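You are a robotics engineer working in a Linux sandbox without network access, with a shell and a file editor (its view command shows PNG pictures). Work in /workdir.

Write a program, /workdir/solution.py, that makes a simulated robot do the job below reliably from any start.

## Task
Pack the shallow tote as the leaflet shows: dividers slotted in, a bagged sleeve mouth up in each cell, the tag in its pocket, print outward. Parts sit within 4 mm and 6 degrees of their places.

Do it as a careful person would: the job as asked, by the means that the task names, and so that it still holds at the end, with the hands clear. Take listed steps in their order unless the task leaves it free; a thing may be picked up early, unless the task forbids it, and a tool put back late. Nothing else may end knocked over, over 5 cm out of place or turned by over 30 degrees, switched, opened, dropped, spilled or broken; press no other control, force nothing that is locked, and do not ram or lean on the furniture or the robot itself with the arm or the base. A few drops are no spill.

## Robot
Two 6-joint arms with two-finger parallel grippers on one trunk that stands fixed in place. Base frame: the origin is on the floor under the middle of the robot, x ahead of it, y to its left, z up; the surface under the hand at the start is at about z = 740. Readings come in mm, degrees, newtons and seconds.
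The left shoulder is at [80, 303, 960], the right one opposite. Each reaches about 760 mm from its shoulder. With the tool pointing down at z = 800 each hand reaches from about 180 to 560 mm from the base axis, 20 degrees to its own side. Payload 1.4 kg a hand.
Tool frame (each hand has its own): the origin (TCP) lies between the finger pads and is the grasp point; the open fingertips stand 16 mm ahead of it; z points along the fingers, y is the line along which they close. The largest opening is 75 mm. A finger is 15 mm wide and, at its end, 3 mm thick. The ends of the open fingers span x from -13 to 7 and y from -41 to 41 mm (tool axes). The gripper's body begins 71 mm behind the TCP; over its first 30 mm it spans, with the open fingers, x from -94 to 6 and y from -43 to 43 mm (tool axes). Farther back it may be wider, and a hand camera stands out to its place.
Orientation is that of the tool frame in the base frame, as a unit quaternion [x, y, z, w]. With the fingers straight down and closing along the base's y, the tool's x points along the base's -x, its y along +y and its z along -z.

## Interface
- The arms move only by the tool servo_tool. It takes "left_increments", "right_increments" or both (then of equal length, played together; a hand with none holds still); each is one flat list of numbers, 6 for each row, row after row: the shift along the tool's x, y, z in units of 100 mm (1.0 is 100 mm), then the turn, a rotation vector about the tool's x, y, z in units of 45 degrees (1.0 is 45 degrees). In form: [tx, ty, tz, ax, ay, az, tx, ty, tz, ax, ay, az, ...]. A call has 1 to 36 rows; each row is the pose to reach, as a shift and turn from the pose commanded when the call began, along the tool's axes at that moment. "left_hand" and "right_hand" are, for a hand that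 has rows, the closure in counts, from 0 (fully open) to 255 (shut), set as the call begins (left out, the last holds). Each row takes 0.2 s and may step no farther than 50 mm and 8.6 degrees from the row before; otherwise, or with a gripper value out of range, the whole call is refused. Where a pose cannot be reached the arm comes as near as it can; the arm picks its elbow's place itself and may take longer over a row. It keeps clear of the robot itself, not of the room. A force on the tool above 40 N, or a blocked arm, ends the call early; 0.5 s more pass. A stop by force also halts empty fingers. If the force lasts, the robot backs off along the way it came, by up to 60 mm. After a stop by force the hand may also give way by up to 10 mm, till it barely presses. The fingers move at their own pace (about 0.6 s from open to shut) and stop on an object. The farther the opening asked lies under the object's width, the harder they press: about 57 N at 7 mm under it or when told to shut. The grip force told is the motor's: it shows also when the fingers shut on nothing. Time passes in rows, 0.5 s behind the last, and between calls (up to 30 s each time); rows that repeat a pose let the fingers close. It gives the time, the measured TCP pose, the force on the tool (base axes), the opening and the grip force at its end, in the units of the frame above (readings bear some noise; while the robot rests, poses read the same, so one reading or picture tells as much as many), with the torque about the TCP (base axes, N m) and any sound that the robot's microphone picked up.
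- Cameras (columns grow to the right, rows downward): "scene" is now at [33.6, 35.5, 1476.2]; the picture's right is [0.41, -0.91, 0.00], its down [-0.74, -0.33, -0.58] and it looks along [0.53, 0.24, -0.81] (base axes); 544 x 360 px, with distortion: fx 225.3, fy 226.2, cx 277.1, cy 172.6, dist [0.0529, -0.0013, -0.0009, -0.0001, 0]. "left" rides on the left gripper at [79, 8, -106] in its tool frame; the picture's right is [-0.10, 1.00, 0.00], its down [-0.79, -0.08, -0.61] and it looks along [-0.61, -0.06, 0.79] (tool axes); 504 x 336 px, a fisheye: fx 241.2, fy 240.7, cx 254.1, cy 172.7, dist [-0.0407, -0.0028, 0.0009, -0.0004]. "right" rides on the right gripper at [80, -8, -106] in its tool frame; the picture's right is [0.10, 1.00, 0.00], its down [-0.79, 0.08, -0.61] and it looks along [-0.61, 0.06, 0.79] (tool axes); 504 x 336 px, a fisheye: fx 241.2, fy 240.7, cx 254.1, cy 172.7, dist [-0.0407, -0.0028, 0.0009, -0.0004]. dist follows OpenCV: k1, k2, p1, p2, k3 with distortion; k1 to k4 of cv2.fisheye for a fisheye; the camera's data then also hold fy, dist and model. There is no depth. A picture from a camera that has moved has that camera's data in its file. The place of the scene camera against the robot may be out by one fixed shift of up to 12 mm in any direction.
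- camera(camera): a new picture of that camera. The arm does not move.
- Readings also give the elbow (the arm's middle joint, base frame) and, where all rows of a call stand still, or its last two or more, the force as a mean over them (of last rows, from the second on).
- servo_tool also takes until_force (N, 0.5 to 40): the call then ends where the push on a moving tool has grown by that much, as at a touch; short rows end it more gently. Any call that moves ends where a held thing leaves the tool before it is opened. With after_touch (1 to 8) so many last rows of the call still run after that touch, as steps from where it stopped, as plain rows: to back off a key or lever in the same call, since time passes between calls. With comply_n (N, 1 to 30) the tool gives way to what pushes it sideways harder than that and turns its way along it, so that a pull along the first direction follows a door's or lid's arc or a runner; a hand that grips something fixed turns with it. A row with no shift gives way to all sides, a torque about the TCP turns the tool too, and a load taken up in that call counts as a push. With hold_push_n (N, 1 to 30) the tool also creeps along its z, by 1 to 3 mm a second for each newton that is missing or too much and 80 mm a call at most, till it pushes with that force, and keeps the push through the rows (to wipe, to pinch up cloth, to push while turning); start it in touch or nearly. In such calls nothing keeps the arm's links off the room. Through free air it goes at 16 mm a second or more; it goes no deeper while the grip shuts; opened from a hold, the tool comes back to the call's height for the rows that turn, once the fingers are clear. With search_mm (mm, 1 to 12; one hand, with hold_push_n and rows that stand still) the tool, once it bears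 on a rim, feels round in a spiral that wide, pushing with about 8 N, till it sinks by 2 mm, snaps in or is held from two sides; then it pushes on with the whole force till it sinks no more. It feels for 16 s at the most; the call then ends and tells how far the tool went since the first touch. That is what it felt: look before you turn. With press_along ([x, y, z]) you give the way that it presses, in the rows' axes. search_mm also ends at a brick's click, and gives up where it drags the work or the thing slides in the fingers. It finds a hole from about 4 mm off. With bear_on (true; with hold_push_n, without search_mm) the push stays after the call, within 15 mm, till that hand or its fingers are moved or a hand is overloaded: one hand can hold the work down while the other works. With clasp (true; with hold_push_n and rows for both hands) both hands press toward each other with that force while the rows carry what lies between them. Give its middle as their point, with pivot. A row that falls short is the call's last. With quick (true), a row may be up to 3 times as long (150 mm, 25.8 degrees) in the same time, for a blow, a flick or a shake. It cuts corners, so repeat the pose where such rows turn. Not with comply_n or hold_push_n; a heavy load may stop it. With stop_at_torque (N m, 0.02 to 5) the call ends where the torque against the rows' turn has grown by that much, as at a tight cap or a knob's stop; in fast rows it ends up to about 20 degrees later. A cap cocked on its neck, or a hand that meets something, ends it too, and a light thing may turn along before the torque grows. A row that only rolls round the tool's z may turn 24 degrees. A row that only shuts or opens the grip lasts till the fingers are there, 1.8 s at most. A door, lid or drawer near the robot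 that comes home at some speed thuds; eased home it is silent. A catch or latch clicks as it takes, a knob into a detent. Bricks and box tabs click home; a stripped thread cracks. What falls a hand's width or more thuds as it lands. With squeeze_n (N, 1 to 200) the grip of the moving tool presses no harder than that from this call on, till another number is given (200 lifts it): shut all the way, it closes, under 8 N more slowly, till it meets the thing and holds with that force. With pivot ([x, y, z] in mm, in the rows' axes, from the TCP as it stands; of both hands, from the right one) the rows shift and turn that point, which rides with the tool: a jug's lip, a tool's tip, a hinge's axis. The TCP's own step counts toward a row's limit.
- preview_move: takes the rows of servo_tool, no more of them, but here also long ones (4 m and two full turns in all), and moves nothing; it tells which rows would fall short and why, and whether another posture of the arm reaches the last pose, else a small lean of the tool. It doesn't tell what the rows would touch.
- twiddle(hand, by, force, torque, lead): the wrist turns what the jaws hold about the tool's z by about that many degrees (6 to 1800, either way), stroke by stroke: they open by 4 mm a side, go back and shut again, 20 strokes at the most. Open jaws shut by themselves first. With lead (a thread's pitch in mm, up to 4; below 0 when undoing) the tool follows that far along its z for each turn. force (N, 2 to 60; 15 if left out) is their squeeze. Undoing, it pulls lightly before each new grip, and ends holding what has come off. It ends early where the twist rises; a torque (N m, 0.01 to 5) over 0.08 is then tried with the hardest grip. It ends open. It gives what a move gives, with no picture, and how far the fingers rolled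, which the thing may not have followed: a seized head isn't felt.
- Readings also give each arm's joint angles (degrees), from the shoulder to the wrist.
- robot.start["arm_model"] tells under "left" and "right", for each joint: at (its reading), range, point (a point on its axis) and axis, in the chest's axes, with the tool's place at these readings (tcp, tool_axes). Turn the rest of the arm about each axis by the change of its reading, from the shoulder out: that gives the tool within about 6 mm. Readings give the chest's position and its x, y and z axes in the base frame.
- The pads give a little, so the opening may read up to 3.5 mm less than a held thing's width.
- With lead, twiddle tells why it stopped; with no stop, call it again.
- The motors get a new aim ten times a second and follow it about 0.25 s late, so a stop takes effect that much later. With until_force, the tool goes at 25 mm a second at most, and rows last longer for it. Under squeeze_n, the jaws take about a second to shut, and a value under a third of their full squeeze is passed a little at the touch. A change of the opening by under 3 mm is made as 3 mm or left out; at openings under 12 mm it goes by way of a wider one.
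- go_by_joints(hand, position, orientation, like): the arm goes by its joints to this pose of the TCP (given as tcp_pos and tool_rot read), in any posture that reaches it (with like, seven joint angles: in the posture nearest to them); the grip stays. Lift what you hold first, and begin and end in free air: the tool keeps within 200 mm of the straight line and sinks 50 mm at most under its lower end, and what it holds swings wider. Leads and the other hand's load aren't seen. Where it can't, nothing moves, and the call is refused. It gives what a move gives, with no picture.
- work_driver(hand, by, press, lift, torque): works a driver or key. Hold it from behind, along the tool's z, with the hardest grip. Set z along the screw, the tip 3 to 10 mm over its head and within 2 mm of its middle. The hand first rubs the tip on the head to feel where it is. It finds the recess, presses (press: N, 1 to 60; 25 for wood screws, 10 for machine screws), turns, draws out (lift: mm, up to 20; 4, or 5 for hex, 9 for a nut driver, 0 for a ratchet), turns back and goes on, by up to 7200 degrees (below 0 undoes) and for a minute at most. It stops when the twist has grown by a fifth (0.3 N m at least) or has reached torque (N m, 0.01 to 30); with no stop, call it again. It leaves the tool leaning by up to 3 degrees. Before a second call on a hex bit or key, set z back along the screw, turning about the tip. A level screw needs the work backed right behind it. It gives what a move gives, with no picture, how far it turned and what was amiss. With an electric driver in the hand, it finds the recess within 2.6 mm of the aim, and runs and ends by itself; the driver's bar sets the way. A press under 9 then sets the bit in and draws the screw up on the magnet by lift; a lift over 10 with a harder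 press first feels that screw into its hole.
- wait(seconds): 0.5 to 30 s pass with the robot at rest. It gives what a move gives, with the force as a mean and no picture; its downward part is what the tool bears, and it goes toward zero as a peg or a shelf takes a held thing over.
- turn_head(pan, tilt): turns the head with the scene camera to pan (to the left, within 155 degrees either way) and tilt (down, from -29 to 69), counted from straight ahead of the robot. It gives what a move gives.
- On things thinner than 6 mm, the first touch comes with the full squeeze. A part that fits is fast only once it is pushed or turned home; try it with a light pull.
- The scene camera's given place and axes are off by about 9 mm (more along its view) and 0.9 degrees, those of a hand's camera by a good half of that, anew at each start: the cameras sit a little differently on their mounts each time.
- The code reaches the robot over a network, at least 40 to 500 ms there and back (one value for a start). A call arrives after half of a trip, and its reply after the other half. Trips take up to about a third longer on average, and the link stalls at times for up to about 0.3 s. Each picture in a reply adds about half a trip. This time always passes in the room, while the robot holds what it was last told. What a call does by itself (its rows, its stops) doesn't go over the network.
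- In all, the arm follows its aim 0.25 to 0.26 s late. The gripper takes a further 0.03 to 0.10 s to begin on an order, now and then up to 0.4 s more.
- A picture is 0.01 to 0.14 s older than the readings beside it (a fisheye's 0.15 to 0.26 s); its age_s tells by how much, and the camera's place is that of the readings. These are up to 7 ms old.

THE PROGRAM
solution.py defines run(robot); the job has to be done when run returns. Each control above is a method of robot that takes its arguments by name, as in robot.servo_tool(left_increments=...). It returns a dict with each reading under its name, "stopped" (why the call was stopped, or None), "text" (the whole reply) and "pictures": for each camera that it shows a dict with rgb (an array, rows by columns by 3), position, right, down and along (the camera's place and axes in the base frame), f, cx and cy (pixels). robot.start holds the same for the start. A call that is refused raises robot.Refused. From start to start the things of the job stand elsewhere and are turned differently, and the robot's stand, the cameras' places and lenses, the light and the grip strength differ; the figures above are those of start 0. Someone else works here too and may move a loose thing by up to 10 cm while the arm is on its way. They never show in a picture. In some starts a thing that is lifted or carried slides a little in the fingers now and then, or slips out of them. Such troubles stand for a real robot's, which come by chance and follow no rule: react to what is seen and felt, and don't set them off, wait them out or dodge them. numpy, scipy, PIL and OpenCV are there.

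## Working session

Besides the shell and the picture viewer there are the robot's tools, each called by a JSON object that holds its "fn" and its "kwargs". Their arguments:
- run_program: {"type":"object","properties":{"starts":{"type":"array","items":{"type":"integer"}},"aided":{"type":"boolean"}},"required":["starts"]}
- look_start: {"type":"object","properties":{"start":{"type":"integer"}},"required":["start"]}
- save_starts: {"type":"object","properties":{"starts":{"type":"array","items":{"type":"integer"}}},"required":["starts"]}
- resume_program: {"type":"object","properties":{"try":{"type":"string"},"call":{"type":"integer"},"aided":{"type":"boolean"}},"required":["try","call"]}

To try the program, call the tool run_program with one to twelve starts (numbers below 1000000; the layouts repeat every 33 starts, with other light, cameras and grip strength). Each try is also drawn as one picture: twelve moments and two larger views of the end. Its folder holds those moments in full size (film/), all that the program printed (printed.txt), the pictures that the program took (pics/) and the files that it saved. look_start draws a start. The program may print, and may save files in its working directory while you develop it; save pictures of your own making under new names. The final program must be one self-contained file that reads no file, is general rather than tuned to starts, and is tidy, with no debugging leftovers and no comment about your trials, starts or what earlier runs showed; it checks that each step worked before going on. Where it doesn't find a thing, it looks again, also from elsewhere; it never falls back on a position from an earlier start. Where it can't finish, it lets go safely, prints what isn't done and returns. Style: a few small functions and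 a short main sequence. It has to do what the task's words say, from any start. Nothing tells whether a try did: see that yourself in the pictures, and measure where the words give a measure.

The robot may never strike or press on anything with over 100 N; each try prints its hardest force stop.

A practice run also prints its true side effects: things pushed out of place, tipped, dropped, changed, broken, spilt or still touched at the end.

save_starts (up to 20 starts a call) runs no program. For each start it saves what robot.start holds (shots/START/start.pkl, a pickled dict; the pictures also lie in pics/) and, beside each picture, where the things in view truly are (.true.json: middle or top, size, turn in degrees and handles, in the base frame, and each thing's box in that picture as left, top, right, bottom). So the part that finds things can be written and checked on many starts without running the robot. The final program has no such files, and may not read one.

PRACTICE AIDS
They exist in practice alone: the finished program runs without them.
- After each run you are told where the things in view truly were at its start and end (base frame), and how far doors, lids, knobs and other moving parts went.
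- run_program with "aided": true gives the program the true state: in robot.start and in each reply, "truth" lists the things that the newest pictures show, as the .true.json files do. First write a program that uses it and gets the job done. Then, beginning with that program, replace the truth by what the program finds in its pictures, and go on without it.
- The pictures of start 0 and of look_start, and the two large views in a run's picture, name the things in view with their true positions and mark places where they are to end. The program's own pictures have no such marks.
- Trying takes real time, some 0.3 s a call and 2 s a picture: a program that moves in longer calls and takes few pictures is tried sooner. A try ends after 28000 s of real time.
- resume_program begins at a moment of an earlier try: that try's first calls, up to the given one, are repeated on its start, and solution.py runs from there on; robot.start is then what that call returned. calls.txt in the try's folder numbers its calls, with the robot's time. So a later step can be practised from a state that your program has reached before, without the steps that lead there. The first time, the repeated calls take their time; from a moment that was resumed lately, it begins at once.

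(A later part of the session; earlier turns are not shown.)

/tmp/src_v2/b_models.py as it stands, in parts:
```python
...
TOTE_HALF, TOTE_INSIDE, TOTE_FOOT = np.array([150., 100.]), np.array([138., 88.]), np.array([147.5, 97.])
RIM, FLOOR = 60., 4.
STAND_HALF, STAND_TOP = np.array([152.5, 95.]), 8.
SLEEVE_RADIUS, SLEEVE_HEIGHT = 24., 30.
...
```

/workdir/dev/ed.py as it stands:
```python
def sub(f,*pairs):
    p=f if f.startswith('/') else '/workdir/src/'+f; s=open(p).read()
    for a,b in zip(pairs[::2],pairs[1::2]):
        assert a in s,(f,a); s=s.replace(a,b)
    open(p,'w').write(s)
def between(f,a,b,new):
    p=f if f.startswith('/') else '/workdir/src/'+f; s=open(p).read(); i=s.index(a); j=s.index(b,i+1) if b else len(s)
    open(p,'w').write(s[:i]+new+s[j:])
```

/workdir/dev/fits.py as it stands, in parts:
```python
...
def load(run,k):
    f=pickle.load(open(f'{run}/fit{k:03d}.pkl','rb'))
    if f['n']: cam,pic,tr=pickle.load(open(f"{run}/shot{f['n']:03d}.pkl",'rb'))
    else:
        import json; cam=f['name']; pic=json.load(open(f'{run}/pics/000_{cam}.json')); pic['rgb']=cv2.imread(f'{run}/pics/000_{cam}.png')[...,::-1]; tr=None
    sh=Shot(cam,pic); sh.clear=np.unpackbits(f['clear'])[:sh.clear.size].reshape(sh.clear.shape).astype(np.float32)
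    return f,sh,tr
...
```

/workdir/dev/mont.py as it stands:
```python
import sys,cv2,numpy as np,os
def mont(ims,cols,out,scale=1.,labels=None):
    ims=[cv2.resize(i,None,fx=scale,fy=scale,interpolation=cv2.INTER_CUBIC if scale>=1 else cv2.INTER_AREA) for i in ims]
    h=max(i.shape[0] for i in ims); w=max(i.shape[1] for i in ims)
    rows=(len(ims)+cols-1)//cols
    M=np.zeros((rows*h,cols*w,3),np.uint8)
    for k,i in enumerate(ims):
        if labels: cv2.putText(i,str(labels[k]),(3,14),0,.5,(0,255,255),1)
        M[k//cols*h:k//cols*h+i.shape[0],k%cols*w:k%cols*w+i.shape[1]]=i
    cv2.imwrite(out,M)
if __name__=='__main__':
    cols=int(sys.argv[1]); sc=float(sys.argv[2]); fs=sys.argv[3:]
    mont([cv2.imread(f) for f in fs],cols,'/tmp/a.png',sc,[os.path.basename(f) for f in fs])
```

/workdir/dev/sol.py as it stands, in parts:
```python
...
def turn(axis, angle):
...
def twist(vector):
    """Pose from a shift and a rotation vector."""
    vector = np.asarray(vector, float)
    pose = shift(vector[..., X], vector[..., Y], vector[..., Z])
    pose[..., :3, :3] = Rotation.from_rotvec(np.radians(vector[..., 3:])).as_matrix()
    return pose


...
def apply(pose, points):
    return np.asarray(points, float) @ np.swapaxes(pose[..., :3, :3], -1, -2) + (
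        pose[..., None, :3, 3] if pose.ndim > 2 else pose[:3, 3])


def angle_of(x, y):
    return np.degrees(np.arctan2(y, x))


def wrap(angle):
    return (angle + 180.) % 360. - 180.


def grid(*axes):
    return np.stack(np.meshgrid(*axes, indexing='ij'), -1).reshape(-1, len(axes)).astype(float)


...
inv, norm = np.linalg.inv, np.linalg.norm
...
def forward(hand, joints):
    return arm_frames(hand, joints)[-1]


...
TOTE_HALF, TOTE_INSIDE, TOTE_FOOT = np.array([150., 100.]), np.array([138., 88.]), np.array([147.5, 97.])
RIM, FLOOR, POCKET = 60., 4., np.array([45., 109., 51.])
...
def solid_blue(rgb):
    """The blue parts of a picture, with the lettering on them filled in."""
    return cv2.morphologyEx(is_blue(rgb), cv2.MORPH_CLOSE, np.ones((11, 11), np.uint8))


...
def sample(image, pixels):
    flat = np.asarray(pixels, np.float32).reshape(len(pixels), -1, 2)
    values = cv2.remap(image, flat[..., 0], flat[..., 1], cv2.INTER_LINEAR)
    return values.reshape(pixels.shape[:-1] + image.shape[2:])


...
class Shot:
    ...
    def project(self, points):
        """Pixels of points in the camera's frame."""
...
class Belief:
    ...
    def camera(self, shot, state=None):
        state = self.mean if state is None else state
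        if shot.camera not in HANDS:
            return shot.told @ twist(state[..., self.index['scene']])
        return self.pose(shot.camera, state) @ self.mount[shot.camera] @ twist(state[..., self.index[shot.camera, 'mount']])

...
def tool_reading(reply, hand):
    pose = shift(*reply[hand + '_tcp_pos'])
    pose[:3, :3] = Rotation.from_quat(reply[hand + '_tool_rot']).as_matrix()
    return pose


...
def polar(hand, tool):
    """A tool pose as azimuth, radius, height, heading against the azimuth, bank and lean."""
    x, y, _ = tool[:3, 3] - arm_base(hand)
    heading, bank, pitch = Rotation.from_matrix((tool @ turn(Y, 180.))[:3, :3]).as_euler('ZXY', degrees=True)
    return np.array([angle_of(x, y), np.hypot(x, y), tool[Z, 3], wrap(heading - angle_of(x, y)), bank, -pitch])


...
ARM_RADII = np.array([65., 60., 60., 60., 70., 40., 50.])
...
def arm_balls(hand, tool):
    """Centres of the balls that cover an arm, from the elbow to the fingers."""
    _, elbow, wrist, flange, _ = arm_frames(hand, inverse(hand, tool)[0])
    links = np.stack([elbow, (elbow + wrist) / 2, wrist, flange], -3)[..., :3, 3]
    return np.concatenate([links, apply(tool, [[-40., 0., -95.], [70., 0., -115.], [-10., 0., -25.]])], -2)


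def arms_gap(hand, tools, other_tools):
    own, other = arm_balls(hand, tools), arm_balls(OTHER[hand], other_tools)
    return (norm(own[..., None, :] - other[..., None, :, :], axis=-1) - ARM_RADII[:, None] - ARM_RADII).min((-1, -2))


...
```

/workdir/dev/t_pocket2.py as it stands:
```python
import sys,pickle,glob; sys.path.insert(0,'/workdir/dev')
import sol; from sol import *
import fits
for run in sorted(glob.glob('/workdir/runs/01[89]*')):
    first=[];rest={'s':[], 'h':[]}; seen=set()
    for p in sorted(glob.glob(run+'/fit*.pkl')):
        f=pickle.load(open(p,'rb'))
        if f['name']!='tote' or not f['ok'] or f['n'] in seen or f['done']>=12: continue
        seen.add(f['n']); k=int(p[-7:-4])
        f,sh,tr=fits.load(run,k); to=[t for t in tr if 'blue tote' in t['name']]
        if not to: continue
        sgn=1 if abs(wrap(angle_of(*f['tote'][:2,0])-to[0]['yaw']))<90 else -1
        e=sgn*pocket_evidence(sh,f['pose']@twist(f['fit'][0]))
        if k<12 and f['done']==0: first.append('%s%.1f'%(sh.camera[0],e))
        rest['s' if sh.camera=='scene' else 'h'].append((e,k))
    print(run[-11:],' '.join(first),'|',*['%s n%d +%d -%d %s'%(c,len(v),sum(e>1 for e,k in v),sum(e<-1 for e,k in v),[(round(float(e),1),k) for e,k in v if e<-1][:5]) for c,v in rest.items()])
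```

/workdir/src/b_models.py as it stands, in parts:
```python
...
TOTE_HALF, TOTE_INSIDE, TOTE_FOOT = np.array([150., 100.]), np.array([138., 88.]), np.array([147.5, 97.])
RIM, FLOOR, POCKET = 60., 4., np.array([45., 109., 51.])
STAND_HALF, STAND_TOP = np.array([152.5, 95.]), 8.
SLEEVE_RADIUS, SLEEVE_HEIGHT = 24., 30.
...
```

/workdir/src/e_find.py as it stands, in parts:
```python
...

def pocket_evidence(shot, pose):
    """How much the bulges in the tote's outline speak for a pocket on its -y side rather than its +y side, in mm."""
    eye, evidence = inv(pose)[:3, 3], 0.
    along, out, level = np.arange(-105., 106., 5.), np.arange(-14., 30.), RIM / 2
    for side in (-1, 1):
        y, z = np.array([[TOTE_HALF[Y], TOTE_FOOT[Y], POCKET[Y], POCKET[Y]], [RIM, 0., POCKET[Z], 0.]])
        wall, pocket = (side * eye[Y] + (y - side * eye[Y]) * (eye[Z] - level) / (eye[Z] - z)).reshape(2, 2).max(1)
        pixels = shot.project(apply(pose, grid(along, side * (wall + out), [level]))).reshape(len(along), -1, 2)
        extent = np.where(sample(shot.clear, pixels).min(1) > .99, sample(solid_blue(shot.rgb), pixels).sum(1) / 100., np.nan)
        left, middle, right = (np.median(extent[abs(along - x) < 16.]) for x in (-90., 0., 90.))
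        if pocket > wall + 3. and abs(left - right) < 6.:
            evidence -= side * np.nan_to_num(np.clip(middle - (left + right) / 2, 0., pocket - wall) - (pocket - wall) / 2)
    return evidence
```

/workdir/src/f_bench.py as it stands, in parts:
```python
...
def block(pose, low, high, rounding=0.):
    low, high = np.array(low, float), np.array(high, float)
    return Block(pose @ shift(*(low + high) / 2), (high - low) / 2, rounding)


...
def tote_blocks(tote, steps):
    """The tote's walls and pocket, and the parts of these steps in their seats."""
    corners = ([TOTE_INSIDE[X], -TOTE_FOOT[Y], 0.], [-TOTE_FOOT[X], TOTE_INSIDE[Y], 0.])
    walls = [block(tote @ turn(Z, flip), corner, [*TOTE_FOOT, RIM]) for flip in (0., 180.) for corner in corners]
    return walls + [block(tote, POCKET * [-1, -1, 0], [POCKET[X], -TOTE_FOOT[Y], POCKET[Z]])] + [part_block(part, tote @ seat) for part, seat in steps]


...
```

```bash
cd /workdir; cat > dev/t_pocket3.py <<'E'
import sys,pickle,glob; sys.path.insert(0,'/workdir/dev')
import sol; from sol import *
import fits
import matplotlib; matplotlib.use('Agg'); import matplotlib.pyplot as plt
E
python -c "import matplotlib" ; cat > dev/t_pocket3.py <<'E'
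import sys,pickle,glob; sys.path.insert(0,'/workdir/dev')
import sol; from sol import *
import fits
np.set_printoptions(precision=0,suppress=True,linewidth=250)
for run in sorted(glob.glob('/workdir/runs/01[89]*')):
    seen=set()
    for p in sorted(glob.glob(run+'/fit*.pkl'))[:9]:
        f=pickle.load(open(p,'rb'))
        if f['name']!='tote' or not f['ok'] or f['n'] in seen or f['done']>=12: continue
        seen.add(f['n']); k=int(p[-7:-4])
        f,shot,tr=fits.load(run,k); to=[t for t in tr if 'blue tote' in t['name']]
        sgn=1 if abs(wrap(angle_of(*f['tote'][:2,0])-to[0]['yaw']))<90 else -1
        pose=f['pose']@twist(f['fit'][0])@turn(Z,90-90*sgn)
        eye=inv(pose)[:3,3]; along, out, level = np.arange(-105., 106., 7.), np.arange(-14., 30.), RIM / 2
        for side in (-1,):
            y, z = np.array([[TOTE_HALF[Y], TOTE_FOOT[Y], POCKET[Y], POCKET[Y]], [RIM, 0., POCKET[Z], 0.]])
            wall, pocket = (side * eye[Y] + (y - side * eye[Y]) * (eye[Z] - level) / (eye[Z] - z)).reshape(2, 2).max(1)
            pixels = shot.project(apply(pose, grid(along, side * (wall + out), [level]))).reshape(len(along), -1, 2)
            extent = np.where(sample(shot.clear, pixels).min(1) > .99, sample(solid_blue(shot.rgb), pixels).sum(1) / 100., np.nan)
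            print(run[-7:],k,shot.camera[0],eye,'%.1f'%(pocket-wall),' '.join('%2.0f'%(e-14) if e==e else ' .' for e in extent))
E
python dev/t_pocket3.py
```

```text
start14 3 s [ 28. 491. 744.] 1.3 -1  1 -0 -2 -3  1 -0 -1 -2  1 -0 -1 -1  1  0 -1 -2  1  0 -1 -2 -3  1 -1 -2 -1  1 -0 -1 -2  1
start14 5 r [-236.  112.  215.] -3.7  .  .  .  2  2  2  1  1  1  2  1  1  1  1  2  2  1  2  2  3  3  1  1  0  1  0  2  1 -1  0 -1
start14 8 r [-157.   -4.  181.] 2.1  0 -0  0  0  0  0  1  1  0  0  0  1  1 -0 -0  0  0  0 -0 -0 -0 -0  0  0 -0  0 -1 -0  0  0 -0
_start2 3 s [-464. -150.  732.] 11.5  1  2  0  1  1  0  2  5  8  6  7  6  6  8  6  7  7  7  8  6  4  4  4  2  0  2  1  2  1  2  0
_start2 5 r [-223. -127.  215.] 10.3  0  0  0  1  1  0  2  6  6  6  6  6  7  7  7  7  8  7  6  5  5  4  5  4  3  2  2  1  0  1  0
_start2 7 r [-182. -101.  211.] 10.2  0  0  1  0  .  .  .  .  .  .  .  .  .  .  .  .  .  .  .  .  .  .  .  .  .  .  .  .  .  .  .
_start2 9 r [-184. -100.  208.] 10.2 -1 -0 -0 -1  .  .  .  .  .  .  .  .  .  .  .  .  .  .  .  .  .  .  .  .  .  .  .  .  .  .  .
_start6 3 s [-88. 388. 732.] 2.5 30 30 30 30 30 30  6  2  2  1  1  0  0 -1 -1 -1  0  2  1  1  0 -0 -1  1  3  2  2  1  1  0  3
_start6 5 l [232. 111. 213.] -3.8 30 30 30 30 29 16 12  8  4  0  0  1  7  3 -1 -0 -0 -1 -1 -1 -0  0 -1 -0 -0 -0 -0  0  .  .  .
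_start6 8 l [152.   1. 176.] 1.4 -0  0  1 -0  0 -0 -1  0 -0 -0 -0 -0  0  0 -0  0  0 -0 -0  0 -0  0  0 -0  0  0  0  0  0 -0  .
_start9 3 s [-110. -377.  738.] 11.5  0 -1  0 -1  0 -1  0 -1 -0  5  6  7  7  7  8  7  8  7  7  7  5  4  3  1  0 -1 -0 -1 -0 -2 -0
_start9 5 r [ 238. -113.  214.] 10.3 -0 -0 -0 -0 -0  1  4  4  4  3  3  4  4  4  5  5  6  6  5  5  4  3  3  4  4 -3 -3 -3 -2 -3 -3
_start9 7 l [-230. -147.  219.] 10.4  0  0  0  0  0 -0  1  6  5  6  7  7  7  7  6  7  6  6  4  4  2  1  0 -0 -1  0 -1  0 -0 -1 -1
start38 3 s [-453.  109.  732.] 6.4  1  1 -0  1 -1 -0  1 -1 -0  1  2  3  2 -1 -0  0  1 -1  0  1  2  3  4  2 -1  0  1 -1 -0  0  1
start38 5 r [-241. -133.  223.] 10.4  1  1  1  1  0  1  2  7  6  6  7  7  7  7  7  7  7  6  7  6  4  3  3  3  2  1 -0  0 -0  0  1
start38 8 r [-148.  -11.  200.] 3.8  0  0  0  1 -0  0  1  0  1  0  1  1  1  0  1  0  1  0  1  0  1  0  1  1  0  1  1 -0  0  1  1
start43 3 s [ 25. 513. 723.] 0.7  0 -0 -0 -0 -0 -1 -1 -1 -1 -1 -2 -2 -2 -2 -2 -2 -3 -3 -3 -3 -3  2  2  2  2  1  1  1  1  1  0
start43 5 l [224. 134. 226.] -4.1 -0  0  1  1 -1 -0  0  1  1 -0  0  1 -0  0  1 -0  1 -0  0 -0  0 -1  1 -0  1  0 -0  0  1  0  0
start43 7 l [ 92. 251. 164.] -25.6  .  .  .  .  .  .  .  .  .  .  .  .  .  .  .  .  .  .  .  .  .  .  .  .  .  .  .  .  .  .  .
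start46 3 s [-185.  438.  732.] 1.9  2 -2 -1  0 -1 -2 -1 -0  0 -1 -2 -0  1 -0 -1 -0  1 -0 -1  0  2 -0 -0  1  1 -1  1  2  0  0  2
start46 5 l [235. 138. 220.] -5.0  3  1 -0 -0 -0 -0 -0 -0  0  0  0  1  1  1 -1 -1 -1  0  1  0 -1  0  0  1  0  1 -1  1 -1  1  2
start46 8 r [-153.   -6.  168.] 1.4  .  0  0  1  0  0  1  0  1  0 -0  1  0  1  0  0  0  0  0  0  0  0  1 -0  1  0  1  0  1  1  1
start52 3 s [-117.  304.  736.] 3.7  1  0 -0 -1 -1 -2 -2  1  0 -0 -1 -1 -2  2  1  0  0 -0 -1 -1  2  1  1  0 -0 -1 -1  2  1  1  0
start52 5 l [219.  30. 218.] 1.8 -0 -0 -0  0  0  0  0  0 -1 -1 -1 -0 -0 -0  0  0  .  .  .  .  .  .  .  .  .  .  .  .  .  .  .
start52 7 l [ 228. -139.  223.] 10.4 -2 -1 -2 -0 -1 -1 -0  1  1  2  3  4  4  5  6  5  5  6  6  6  5  3  5  6  1 -1  0 -0  0  0 -0
start53 3 s [-469.    9.  734.] 7.8 -0  0 -0 -1 -2  1  0 -0  2  2  4  4  3  2  2  1  1  0  0  2  3  4  4  3  3  2  2  1  0 -0 -1
start53 5 r [-225. -105.  225.] 10.4  9 10 10  9  9  9 11 14 15 16 16 16 16 15 13 13 13 14 14 15 14 14 15 15 14  9  9  8  8  8  8
start53 8 r [-142.   -6.  198.] 3.3 -0 -1 -0 -0  0 -0  0 -0  0 -0  0 -0 -1  0 -0 -1 -0 -1  0 -0 -0 -0 -1 -0 -1 -1 -0 -1 -1 -0 -0
start55 3 s [  53. -518.  738.] 11.5  1  1  1  0  0 -0 -0 -1 -1  3  6  9  9  8  8  8  7  7  7  6  6  4  2  2  1  1  1  0  0 -0 -0
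start55 6 l [-241. -148.  210.] 10.3  1  0  0  0 -0 -0  6  5  5  6  6  6  6  6  7  7  6  5  4  3  2  0 -1 -2  0 -1 -0  0 -1 -0 -1
start55 8 r [ 212. -107.  217.] 10.6 -1 -2 -2 -2 -2  1  3  3  4  4  3  4  4  5  5  5  5  5  4  4  3  4  3  3 -1 -2 -2 -3 -2 -3 -3
start57 3 s [ -41. -363.  728.] 11.5 -0  2  1  1 -0 -1  1  1 -0  3  8  7  6  9  8  7  7  9  8  7  6  5  4  3  2  1  1 -0 -1  1  0
start57 5 r [ 233. -125.  213.] 10.3 -2 -2 -3 -3 -3 -2 -2 -2 -2 -2 -2 -0 -0  0  1  2  2  2  2  1  1  1 -0 -0 -1 -6 -7 -6 -7 -7 -7
start57 7 l [-227. -123.  210.] 10.3 -6 -6 -5 -6 -5 -5 -5 -1 -1 -1 -1  1  2  2  2  2  1  0 -1 -2 -2 -2 -4 -4 -4 -4 -5 -4 -4 -4 -6
start64 3 s [320. 254. 734.] 4.4 -0 -0  1 -1  1  2  0  1  2  0 -1  0  2  0  0 -0  1 -1  1  2  0 -1  0  1 -0  1 -0  1  0  1 -0
start64 5 l [ 210. -121.  212.] 10.3  2  2  1  0  1  0  1  1  2  3  3  4  3  4  5  6  5  5  4  4  4  3  2  3  3 -4 -3 -4 -4 -4 -4
start64 9 s [315. 252. 738.] 4.5 -0 -0  1 -1  0  2  0  1  2  0 -1  0  2  0  1 -0  1 -1  1  2  0 -1  0  1 -0  1 -0  1  0 -0 -0Traceback (most recent call last):
  File "<string>", line 1, in <module>
    import matplotlib
ModuleNotFoundError: No module named 'matplotlib'
```

```bash
cd /workdir; cat > /tmp/e.py <<'E'
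import sys; sys.path.insert(0,'/workdir/dev')
from ed import *
sub('b_models.py','RIM, FLOOR, POCKET = 60., 4., np.array([45., 109., 51.])\n','RIM, FLOOR = 60., 4.\n')
sub('f_bench.py','block(tote, POCKET * [-1, -1, 0], [POCKET[X], -TOTE_FOOT[Y], POCKET[Z]])','block(tote, [-45., -109., 0.], [45., -97., 51.])')
between('e_find.py','def pocket_evidence',None,'''def pocket_evidence(shot, pose):
    """How much the bulges in the tote's outline speak for a pocket on its -y side rather than its +y side, in mm."""
    eye, blue, evidence = inv(pose)[:3, 3], solid_blue(shot.rgb), 0.
    along, out, level = np.arange(-105., 106., 5.), np.arange(-14., 22.), RIM / 2
    y, z = np.array([[TOTE_HALF[Y], TOTE_FOOT[Y], 105., 105.], [RIM, 0., 50., 5.]])
    for side in (-1, 1):
        wall, pocket = (side * eye[Y] + (y - side * eye[Y]) * (eye[Z] - level) / (eye[Z] - z)).reshape(2, 2).max(1)
        pixels = shot.project(apply(pose, grid(along, side * (wall + out), [level]))).reshape(len(along), -1, 2)
        extent = np.where(sample(shot.clear, pixels).min(1) > .99, sample(blue, pixels).sum(1) / 100., np.nan)
        left, middle, right = (np.median(extent[abs(along - x) < 16.]) for x in (-90., 0., 90.))
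        if pocket > wall + 5. and abs(left - right) < 8.:
            evidence -= side * np.nan_to_num(np.clip(middle - (left + right) / 2, 0., pocket - wall) - (pocket - wall) / 2)
    return evidence
''')
E
python /tmp/e.py; python dev/build.py -; python dev/t_pocket2.py; cat dev/t_pocket.py | head -30; ls shots | head -50 | tr '\n' ' '
```

```text
018_start14 s2.2 r3.4 r0.0 r0.0 | s n18 +10 -0 [] h n112 +2 -0 []
/018_start2 s2.4 r3.2 r0.0 r0.0 | s n13 +4 -0 [] h n124 +1 -0 []
/018_start6 s2.9 l3.4 l0.0 l0.0 | s n12 +5 -0 [] h n113 +1 -0 []
/018_start9 s2.9 r3.4 l3.0 r0.0 | s n12 +9 -0 [] h n107 +16 -0 []
019_start38 s2.8 r3.2 r0.0 r0.0 | s n15 +6 -0 [] h n79 +4 -0 []
019_start43 s-0.0 l3.1 l0.0 | s n16 +9 -0 [] h n110 +1 -0 []
019_start46 s2.3 l2.9 r0.0 r0.0 | s n10 +3 -0 [] h n110 +6 -0 []
019_start52 s2.9 l-0.0 l3.0 s3.2 | s n19 +13 -0 [] h n80 +1 -0 []
019_start53 s0.0 r1.4 r0.0 r0.0 | s n10 +0 -0 [] h n83 +4 -0 []
019_start55 s0.0 l3.0 r3.2 l0.0 | s n19 +9 -0 [] h n90 +3 -0 []
019_start57 s3.0 r3.0 l3.0 r-0.0 | s n12 +6 -0 [] h n97 +11 -0 []
019_start64 s3.1 l2.6 s3.2 | s n17 +9 -0 [] h n98 +1 -0 []
import sys,pickle,glob; sys.path.insert(0,'/workdir/dev')
from fits import *
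def evidence(shot, pose, y=105., z0=8., margin=1.5):
    eye, out = inv(pose)[:3, 3], []
    for side in (-1, 1):
        points = grid(np.arange(-36., 37., 3.), [y * side], np.arange(z0, 51., 3.))
        rays = points + (eye - points) * np.linspace(-.4, .6, 200)[:, None, None]
        half = TOTE_FOOT + margin + (TOTE_HALF - TOTE_FOOT) * rays[..., 2:] / RIM
        behind = ((abs(rays[..., :2]) < half).all(-1) & (abs(rays[..., Z] - RIM / 2) < RIM / 2 + 1.)).any(0)
        pixels = shot.project(apply(pose, points))
        seen = ~behind & (sample(shot.clear, pixels) > .99)
        out.append((int(seen.sum()), round(float((seen * sample(is_blue(shot.rgb).astype(np.float32), pixels)).sum() / max(seen.sum(), 1)))))
    return out
if __name__=='__main__':
  for run in sorted(glob.glob('/workdir/runs/0[01][09]_start*')):
    rows=[]
    for k in range(1,len(glob.glob(run+'/fit*.pkl'))+1):
        f,sh,tr=load(run,k)
        if f['name']!='tote' or not f['ok'] or f['done']>4: continue
        to=[t for t in tr if 'blue tote' in t['name']]
        if not to: continue
        pose=f['pose']@twist(f['fit'][0])
        if abs(wrap(angle_of(*f['tote'][:2,0])-to[0]['yaw']))>90: pose=pose@turn(Z,180)
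        eye=inv(pose)[:3,3]
        e=evidence(sh,pose)
        if e[0][0]+e[1][0]>0: rows.append('%d%s eye%s %s'%(k,sh.camera[0],eye.round().astype(int).tolist(),e))
    print(run); print('\n'.join(rows[:14]))
0 1 10 11 12 13 14 15 16 17 18 19 2 20 21 22 23 24 25 26 27 28 29 3 30 31 32 4 5 6 7 8 9 
```

```bash
cd /workdir; cat > /tmp/g.py <<'E'
import sys; sys.path.insert(0,'/workdir/dev')
from sol import *
r=dict(left_tcp_pos=[416.0, 113.7, 899.3],left_tool_rot=[-0.645, 0.761, 0.004, -0.07],right_tcp_pos=[471.1, 25.9, 911.4],right_tool_rot=[-0.149, 0.955, 0.038, 0.252])
L,R=tool_reading(r,'left'),tool_reading(r,'right')
print(arms_gap('left',L,R))
a,b=arm_balls('left',L),arm_balls('right',R)
print((norm(a[:,None]-b[None],axis=-1)-ARM_RADII[:,None]-ARM_RADII).round())
E
python /tmp/g.py; grep -n "step 12" runs/019_start43/log.txt | head; awk '/check_sleeves step 12/{f=1} f' runs/019_start43/log.txt | grep -v " f[0-9]" | head -50 | cut -c1-170
```

```text
-56.88583759684488
[[291. 228. 198. 212. 240. 256. 303.]
 [274. 180. 110. 114. 139. 185. 208.]
 [290. 175.  64.  47.  60. 153. 134.]
 [299. 187.  82.  39.  26. 115.  82.]
 [298. 194. 101.  42.   3.  76.  30.]
 [230. 124.  39. -28. -57.  17.  11.]
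 [317. 223. 149.  82.  23.  68.  12.]]
736:[434 t868] == check_sleeves step 12
741:[436 t872] == recover step 12
742:[436 t872] == survey step 12
746:[439 t880] == check_sleeves step 12
769:[448 t900] == take_flat step 12
778:[455 t914] == insert_flat step 12
793:[462 t926] == slide_into_pocket step 12
813:[471 t942] == check_seated step 12
828:[478 t955] == recover step 12
829:[478 t955] == survey step 12
[434 t868] == check_sleeves step 12
[435 t872] mv l 9 [387 66 889] miss [3.1 -1 5.1] [1.6 -2.1 0.1] room 5 w 58.0 
[436 t872] !! check_sleeves the tote is not where it was
[436 t872] == recover step 12
[436 t872] == survey step 12
[437 t878] mv l 25 [135 580 990] miss [1.4 0.2 -2.6] [-0.4 -0.2 -0.1] room 39 w 58.0 
[439 t880] == check_sleeves step 12
[440 t887] mv l 25 [381 68 889] miss [1.1 -0.8 -0.3] [0.1 -0.1 0.1] room 37 w 58.0 
[442 t890] mv l 5 [448 93 889] miss [1.2 -1.4 1.9] [0.4 -0.1 0.2] room 24 w 58.0 
[444 t892] mv l 28 [468 93 889] miss [-19.1 -1.4 -0.3] [23.6 -0.2 -170.1] room 5 w 58.0 
[447 t900] mv l 27 [536 109 889] miss [-149.3 59.3 10.2] [18 0 -141.2] room 5 w 58.0 
[448 t900] == take_flat step 12
[449 t902] grip right 24.0 24.7
[450 t906] mv r 15 [412 -329 864] miss [-1.3 1.7 -0.4] [0.3 0.3 -0.2] room 43 w 24.7 
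[452 t908] mv r 3 [411 -337 847] miss [-2.7 -2.2 -1.9] [0.5 -0.1 -0.1] room 44 w 24.7 
[453 t910] mv r 4 [411 -337 819] miss [-0.6 0.6 -0.5] [0.2 -0.2 -0.1] room 47 w 24.7 
[454 t912] grip right 0.0 1.6
[455 t914] mv r 6 [411 -336 858] miss [0.1 -1.1 -1] [-0.3 0 0.3] room 47 w 1.6 c
[455 t914] == insert_flat step 12
[456 t919] mv r 20 [482 -7 896] miss [1 -1.1 2.8] [0.4 -0.2 0.2] room 44 w 1.6 
[459 t926] mv l 20 [447 140 1019] miss [-16.4 -19.8 -90.2] [-39.4 -3 -128.6] room 37 w 58.0 
[462 t926] == slide_into_pocket step 12
[463 t930] mv r 3 [480 -14 878] miss [0.1 -2.2 -2] [0.1 0.3 0.2] room 51 w 1.6 
[465 t933] mv r 9 [479 -7 857] miss [-0.1 0.2 1] [0 0 -0.3] room 60 w 1.6 c
[466 t936] mv r 8 [479 -8 819] miss [0.7 0.5 1] [0 -0.2 -0.2] room 64 w 1.6 c
[470 t939] grip right 13.0 12.6
[471 t942] mv r 7 [480 -7 876] miss [-0.7 -0.1 -2.2] [-0.1 -0.1 -0.1] room 58 w 12.6 c
[471 t942] == check_seated step 12
[473 t942] == check_sleeves step 13
[475 t946] mv l 24 [135 580 990] miss [197.3 -468 -67.7] [4.5 7.2 -12.3] room 48 w 58.0 
[476 t954] mv r 31 [135 -580 990] miss [2.5 -1.6 -3.8] [-0.4 -0.1 -0.3] room 48 w 12.6 
[477 t955] mv l 14 [382 67 889] miss [-48.6 43.9 32.6] [8.3 -12.4 -66.5] room 4 w 58.0 
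[478 t955] == recover step 12
[478 t955] == survey step 12
[479 t957] mv l 22 [135 580 990] miss [198 -469.8 -67.7] [4.3 7.2 -12.1] room 5 w 58.0 
[485 t963] !! survey the tote and the stand were not both found
[485 t963] !! recover the tote and the stand were not both found
[485 t963] == recover step 12
[485 t963] == survey step 12
[486 t964] mv l 23 [135 580 990] miss [200.9 -472.6 -69.2] [3.9 7.5 -12.1] room 4 w 58.0 
[492 t970] !! survey the tote and the stand were not both found
[492 t970] !! recover the tote and the stand were not both found
[492 t970] == recover step 12
[492 t970] == survey step 12
[493 t972] mv l 23 [135 580 990] miss [204.4 -475.6 -69.5] [3.9 7.5 -12.1] room 4 w 58.0 
[499 t978] !! survey the tote and the stand were not both found
[499 t978] !! recover the tote and the stand were not both found
[499 t978] == recover step 12
[499 t978] == survey step 12
[500 t980] mv l 23 [135 580 990] miss [212.4 -482 -72.2] [3.5 7.6 -11.9] room 4 w 58.0 
```

```bash
cd /workdir; sed -n '433,448p' runs/019_start43/calls.txt | cut -c1-260; ls runs/019_start43 | grep -v -e shot -e fit
```

```text
433 867.9 s servo_tool
434 868.3 s camera
435 871.5 s servo_tool
436 871.9 s camera
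437 878.4 s servo_tool
438 879.7 s turn_head
439 880.0 s camera
440 886.8 s servo_tool
441 887.1 s camera
442 889.8 s servo_tool
443 890.1 s camera
444 892.0 s servo_tool
445 892.5 s camera
446 895.5 s servo_tool
447 899.8 s servo_tool
448 900.1 s camera
calls.txt
film
film.png
log.txt
pics
printed.txt
solution.py
```

```bash
cd /workdir; cat > /tmp/g.py <<'E'
import sys,pickle,glob; sys.path.insert(0,'/workdir/dev')
from sol import *
np.set_printoptions(precision=1,suppress=True,linewidth=200)
for p in sorted(glob.glob('/workdir/runs/019_start43/fit*.pkl')):
    f=pickle.load(open(p,'rb'))
    if 435<=f['n']<=447 and f['name']=='tote': print(p[-7:-4],f['n'],f['ok'],f['joints']['left'],polar('left',forward('left',f['joints']['left'])), f['mean'][:12])
E
python /tmp/g.py; grep -h "^\[.*mv " runs/01[89]*/log.txt | awk '{for(i=1;i<=NF;i++) if($i=="room" && $(i+1)<9) print}' | cut -c1-140 | awk '{print}' | head -60
```

```text
381 436 False [-26.5  41.9  69.1  79.   -5.2  47.9] [-33.7 379.6 896.8  55.2   3.9 -10.5] [-4.2  1.4 -1.6  4.   1.  -1.1  0.   0.4  0.1  0.1 -1.9  0. ]
382 436 False [-26.5  41.9  69.1  79.   -5.2  47.9] [-33.7 379.6 896.8  55.2   3.9 -10.5] [-4.2  1.4 -1.6  4.   1.  -1.1  0.   0.4  0.1  0.1 -1.9  0. ]
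383 439 True [76.6  5.4 96.6 74.6  0.7  0. ] [ 77.1 267.1 988.   -0.4   0.7   3.3] [-4.2  1.4 -1.6  4.   1.  -1.1  0.   0.4  0.1  0.1 -1.9  0. ]
385 441 True [-26.5  42.7  68.8  80.4  -5.7  47.7] [-34.  374.8 895.3  55.3   4.9 -12.1] [-4.2  1.4 -1.6  4.   1.  -1.1  0.   0.4  0.1  0.1 -1.9  0. ]
386 441 True [-26.5  42.7  68.8  80.4  -5.7  47.7] [-34.  374.8 895.3  55.3   4.9 -12.1] [-4.2  1.4 -1.6  4.   1.  -1.1  0.   0.4  0.1  0.1 -1.9  0. ]
389 443 True [-18.3  50.8  53.7  85.1  -6.8  59.4] [-26.1 419.6 896.3  67.4   4.8 -10.7] [-4.2  1.4 -1.6  4.   1.  -1.1  0.   0.4  0.1  0.1 -1.9  0. ]
390 443 True [-18.3  50.8  53.7  85.1  -6.8  59.4] [-26.1 419.6 896.3  67.4   4.8 -10.7] [-4.2  1.4 -1.6  4.   1.  -1.2  0.   0.4  0.1  0.1 -1.9  0. ]
393 445 True [-19.   54.   48.2  88.2  -6.1  52.2] [-26.2 420.  894.9  59.4   4.5 -11.2] [-4.3  1.4 -1.6  4.   1.  -1.2  0.   0.4  0.1  0.1 -1.9  0. ]
394 445 True [-19.   54.   48.2  88.2  -6.1  52.2] [-26.2 420.  894.9  59.4   4.5 -11.2] [-4.3  1.4 -1.6  4.   1.  -1.2  0.   0.4  0.1  0.1 -1.9  0. ]
[402 t648] mv l 11 [562 82 844] miss [-2.4 194.5 31.7] [13.7 -0.4 29.1] room 5 w 0.0 
[239 t363] mv l 22 [544 13 843] miss [-2.7 1.5 -7.8] [0.4 1.1 -0.3] room 6 w 47.0 
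[252 t378] mv l 7 [546 9 836] miss [3.2 -2.6 7] [-0.6 -1.2 0.5] room 6 w 58.1 c
[255 t384] mv l 19 [440 440 832] miss [4.8 -3.2 3.3] [1 -1.2 0] room 5 w 70.2 
[412 t626] mv l 31 [467 65 889] miss [1.4 0.4 -0.9] [0.2 0.1 -0.6] room 5 w 57.8 
[417 t633] mv l 16 [542 17 836] miss [1.4 -2.5 -0.5] [-0.1 -0.1 0.5] room 5 w 57.8 
[434 t661] mv l 15 [545 12 843] miss [-3.4 1 -6.7] [0.5 1.3 -0.3] room 6 w 47.0 
[436 t664] mv l 8 [545 11 780] miss [-0.9 0.6 -0.9] [0 0 -0.1] room 8 w 47.0 
[442 t670] mv l 7 [546 12 832] miss [3.8 -1.9 5] [-0.6 -1 0.3] room 5 w 58.1 c
[444 t675] mv l 20 [485 224 889] miss [2.6 -1.6 2] [0.9 0 0.6] room 5 w 58.1 
[448 t685] mv l 31 [466 65 889] miss [0.9 1.1 -1.9] [0.2 0 -0.3] room 5 w 58.1 
[488 t758] mv l 31 [467 67 889] miss [-1.4 0.3 -3.9] [0.8 -0.4 -0.4] room 5 w 58.1 
[202 t347] mv l 37 [135 580 990] miss [-0.3 -0.4 -10.2] [1.2 0.5 -0.2] room 7 w 58.0 
[206 t358] mv r 28 [242 16 832] miss [2.4 -0.3 3.6] [0.1 -0.5 0.3] room 5 w 69.9 
[212 t370] mv r 21 [317 169 803] miss [-0.9 -2 -7.2] [0.4 -0.7 0.1] room 5 w 47.1 
[217 t384] mv r 23 [333 -11 842] miss [-1 -0.1 2.5] [0 -0.2 0.1] room 5 w 32.0 
[331 t592] mv l 29 [453 7 889] miss [-0.8 -1.4 0.2] [-0.6 -0.5 -0.3] room 5 w 58.0 
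[287 t461] mv l 31 [629 165 832] miss [-1.2 -1 -3.7] [0.2 0.4 0.1] room 6 w 69.9 
[286 t580] mv r 13 [408 63 843] miss [-0.7 -2.5 1.2] [-0.2 0.1 0.3] room 5 w 47.0 
[303 t613] mv r 35 [135 -580 990] miss [0.9 -0.4 -5.6] [-0.9 0.2 0] room 6 w 58.0 
[435 t872] mv l 9 [387 66 889] miss [3.1 -1 5.1] [1.6 -2.1 0.1] room 5 w 58.0 
[444 t892] mv l 28 [468 93 889] miss [-19.1 -1.4 -0.3] [23.6 -0.2 -170.1] room 5 w 58.0 
[447 t900] mv l 27 [536 109 889] miss [-149.3 59.3 10.2] [18 0 -141.2] room 5 w 58.0 
[477 t955] mv l 14 [382 67 889] miss [-48.6 43.9 32.6] [8.3 -12.4 -66.5] room 4 w 58.0 
[479 t957] mv l 22 [135 580 990] miss [198 -469.8 -67.7] [4.3 7.2 -12.1] room 5 w 58.0 
[486 t964] mv l 23 [135 580 990] miss [200.9 -472.6 -69.2] [3.9 7.5 -12.1] room 4 w 58.0 
[493 t972] mv l 23 [135 580 990] miss [204.4 -475.6 -69.5] [3.9 7.5 -12.1] room 4 w 58.0 
[500 t980] mv l 23 [135 580 990] miss [212.4 -482 -72.2] [3.5 7.6 -11.9] room 4 w 58.0 
[507 t987] mv l 24 [135 580 990] miss [220.4 -489.5 -74] [3.3 7.7 -11.6] room 4 w 58.0 
[514 t994] mv l 25 [135 580 990] miss [229.2 -497.7 -76] [3.3 8.1 -11.4] room 4 w 58.0 
[522 t1003] mv l 25 [135 580 990] miss [237 -505.7 -77.8] [3.3 8.4 -11.3] room 4 w 58.0 
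[530 t1012] mv l 26 [135 580 990] miss [244.8 -512.7 -79.8] [3.3 8.6 -11.1] room 3 w 58.0 
[194 t310] mv l 20 [461 2 842] miss [-1.8 3 -3.3] [0.5 0.5 -0.2] room 7 w 47.0 
[211 t333] mv l 18 [408 270 832] miss [3.9 -3.5 -4.4] [1 -0.7 0.1] room 8 w 70.0 
[2 t10] mv l 13 [135 580 990] miss [1 0.4 -0.2] [0.1 0.2 0.4] room 3 w 75.0 
[308 t599] mv l 30 [427 39 889] miss [0 -0.5 -2.5] [0.4 -0.2 0.1] room 5 w 58.0 
[345 t685] mv l 30 [428 40 889] miss [-1.6 0.5 -5] [1 -0.4 0] room 5 w 58.0 
[122 t244] mv r 32 [135 -580 990] miss [2.1 -2.1 -4.2] [-0.4 -0.2 -0.2] room 6 w 69.6 
[228 t456] mv l 27 [415 -125 844] miss [-2.3 3 -0.7] [-0.1 1.1 -0.4] room 8 w 46.9 
[245 t484] mv l 14 [266 140 832] miss [0.6 -1.9 -5.9] [-0.1 -0.2 0.2] room 6 w 70.0 
```

```bash
cd /workdir; sed -n 1,45p runs/019_start64/log.txt | cut -c1-150; grep -n "f3[3-6] \|f4[2-5] " runs/018_start14/log.txt | cut -c1-150
```

```text
[0 t0] f1 r right ok 78 0.87/0.87 [5 0.2 -8.1 -0.3 -0.1 0.2] m1.6 
[0 t0] f2 l left ok 79 0.88/0.88 [4.7 -1.7 1.9 0 0.1 0] m1.5 
[0 t0] == survey step 0
[1 t4] mv r 13 [135 -580 990] miss [-0.1 1.3 -1.1] [0.2 0.3 -0.3] room 38 w 75.0 
[2 t8] mv l 14 [135 580 990] miss [0.5 0.1 -0.6] [0 0.2 0.2] room 17 w 75.0 
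[4 t9] f3 s tote ok 174 0.99/0.97 [-1.7 -1.1 0.2 0.1 0 0.1] m0.2 [421.1 155.4 342.1]
[4 t9] f4 s stand ok 529 0.97/0.87 [-0.9 1 -0.3 0 0 -0.3] m0.2 [394.8 -164.4 348.6]
[4 t9] pocket scene -59
[5 t14] mv l 16 [355 299 909] miss [-0.1 0.9 -0.3] [-0.3 0.1 -0.3] room 41 w 75.0 
[6 t14] f5 l tote ok 95 0.98/0.95 [-8.7 18.2 11.8 2.2 -2 0.3] m2.9 [409.7 164.1 342.7]
[6 t14] f6 l tote ok 78 0.67/0.62 [-0.9 -3.2 -2.2 0.4 -0.9 1.5] m2.4 [402.9 160.8 343.1]
[6 t14] pocket left -163
[6 t14] == take_flat step 0
[7 t16] grip left 24.0 24.6
[8 t20] mv l 17 [364 -83 829] miss [-0.4 0 0.6] [0.3 -0.1 0.1] room 41 w 24.6 
[9 t20] f7 l stand FAIL 58 0.19/0.00 [-0.2 -1.4 0.4 -0.1 -0.1 0.1] m0.3 [383.4 -159.4 349.8]
[9 t20] f8 l stand FAIL 267 0.80/0.11 [-14.4 -24.6 -18 -0.4 0 0.6] m3.5 [383.4 -159.4 349.8]
[9 t20] !! take_flat the stand is not where it was
[9 t20] == recover step 0
[9 t20] == survey step 0
[11 t29] mv l 35 [135 580 990] miss [0.2 0.3 0.7] [0 -0.1 -0.2] room 42 w 24.6 
[13 t30] f9 s tote ok 174 0.99/0.99 [1.4 1 -0.1 0 0 0.3] m0.2 [403.2 160.7 163.1]
[13 t30] f10 s stand ok 531 0.97/0.88 [-1 -0.7 0 0 0 0.3] m0.1 [383.4 -159.4 349.7]
[13 t30] == take_flat step 0
[14 t32] grip left 24.0 24.6
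[16 t40] mv l 35 [364 -83 829] miss [-2.3 -1.3 1.4] [0.2 0 0.2] room 41 w 24.6 
[17 t40] f11 l stand FAIL 287 0.85/0.14 [-13.9 -24.4 -18.6 -0.7 -0.4 0.7] m6.3 [383.4 -159.4 349.7]
[17 t40] f12 l stand FAIL 276 0.81/0.14 [-14.7 -24.3 -18.3 -0.5 0.1 0.7] m3.6 [383.4 -159.4 349.7]
[17 t40] !! take_flat the stand is not where it was
[17 t40] == recover step 0
[17 t40] == survey step 0
[19 t50] mv l 35 [135 580 990] miss [0 1.2 0.9] [0.1 -0.5 -0.1] room 42 w 24.6 
[21 t51] f13 s tote ok 174 0.99/0.99 [1.6 1.1 0 0 0 0.2] m0.2 [403.6 160.8 163.1]
[21 t51] f14 s stand ok 530 0.97/0.88 [-0.7 -0.6 0 0 0 0.3] m0.1 [383.7 -159.3 349.7]
[21 t51] == take_flat step 0
[22 t52] grip left 24.0 24.6
[24 t61] mv l 35 [365 -83 829] miss [-1.1 -1.1 1.8] [0.1 -0.2 -0.1] room 41 w 24.6 
[25 t61] f15 l stand FAIL 283 0.84/0.16 [-14.3 -24.8 -19 -0.7 -0.1 0.6] m5.4 [383.7 -159.3 349.7]
[25 t61] f16 l stand FAIL 282 0.83/0.16 [-14.5 -24.7 -18.9 -0.5 0 0.7] m3.5 [383.7 -159.3 349.7]
[25 t61] !! take_flat the stand is not where it was
[25 t61] == recover step 0
[25 t61] == survey step 0
[27 t70] mv l 35 [135 580 990] miss [1 -0.6 0.6] [-0.3 -0.1 -0.1] room 42 w 24.6 
[29 t71] f17 s tote ok 174 0.99/0.99 [1.6 1.1 0 0 0 0.3] m0.2 [403.8 160.9 163.1]
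[29 t71] f18 s stand ok 531 0.97/0.88 [-0.5 -0.5 0 0 0 0.3] m0.1 [383.9 -159.3 349.7]
56:[33 t53] f33 l tote FAIL 30 0.29/0.00 [-2.1 1.1 0.7 0.1 0.2 -0.2] m1.5 [529.2 -29.8 88.9]
57:[33 t53] f34 l tote FAIL 48 0.47/0.43 [-0.8 5.4 -3.7 0.5 0 -0.1] m0.7 [529.2 -29.8 88.9]
58:[33 t53] f35 l part FAIL 6 0.03/0.00 [1.9 -0.1 0 0 -0.1 0] m0.6 seat [-0.2 -1.1 -1.3 -0.1 0 -0.1] err [-1 0 -1] tilt 0/0
59:[33 t53] f36 l part FAIL 64 0.37/0.08 [-2.2 -1.5 17.8 -0.1 -0.2 -0.1] m2.4 seat [-0.2 -1.1 -1.3 -0.1 0 -0.1] err [-1 0 -1] tilt 0/0
68:[37 t57] f42 l tote FAIL 32 0.26/0.04 [-1.9 1 0.6 0.1 0.1 -0.2] m1.3 [529.2 -29.9 88.9]
69:[37 t57] f43 l tote FAIL 52 0.43/0.41 [-1 6.3 -2.8 0.5 0.1 -0.1] m0.8 [529.2 -29.9 88.9]
70:[37 t57] f44 l part FAIL 6 0.03/0.00 [1.4 -0.2 0 0 -0.1 0] m0.6 seat [0 0 0 0 0 0] err [-1 1 0] tilt 0/0
71:[37 t57] f45 l part FAIL 76 0.36/0.08 [1.5 -17 0.7 -0.3 -0.1 0] m1.7 seat [0 0 0 0 0 0] err [-1 1 0] tilt 0/0
```

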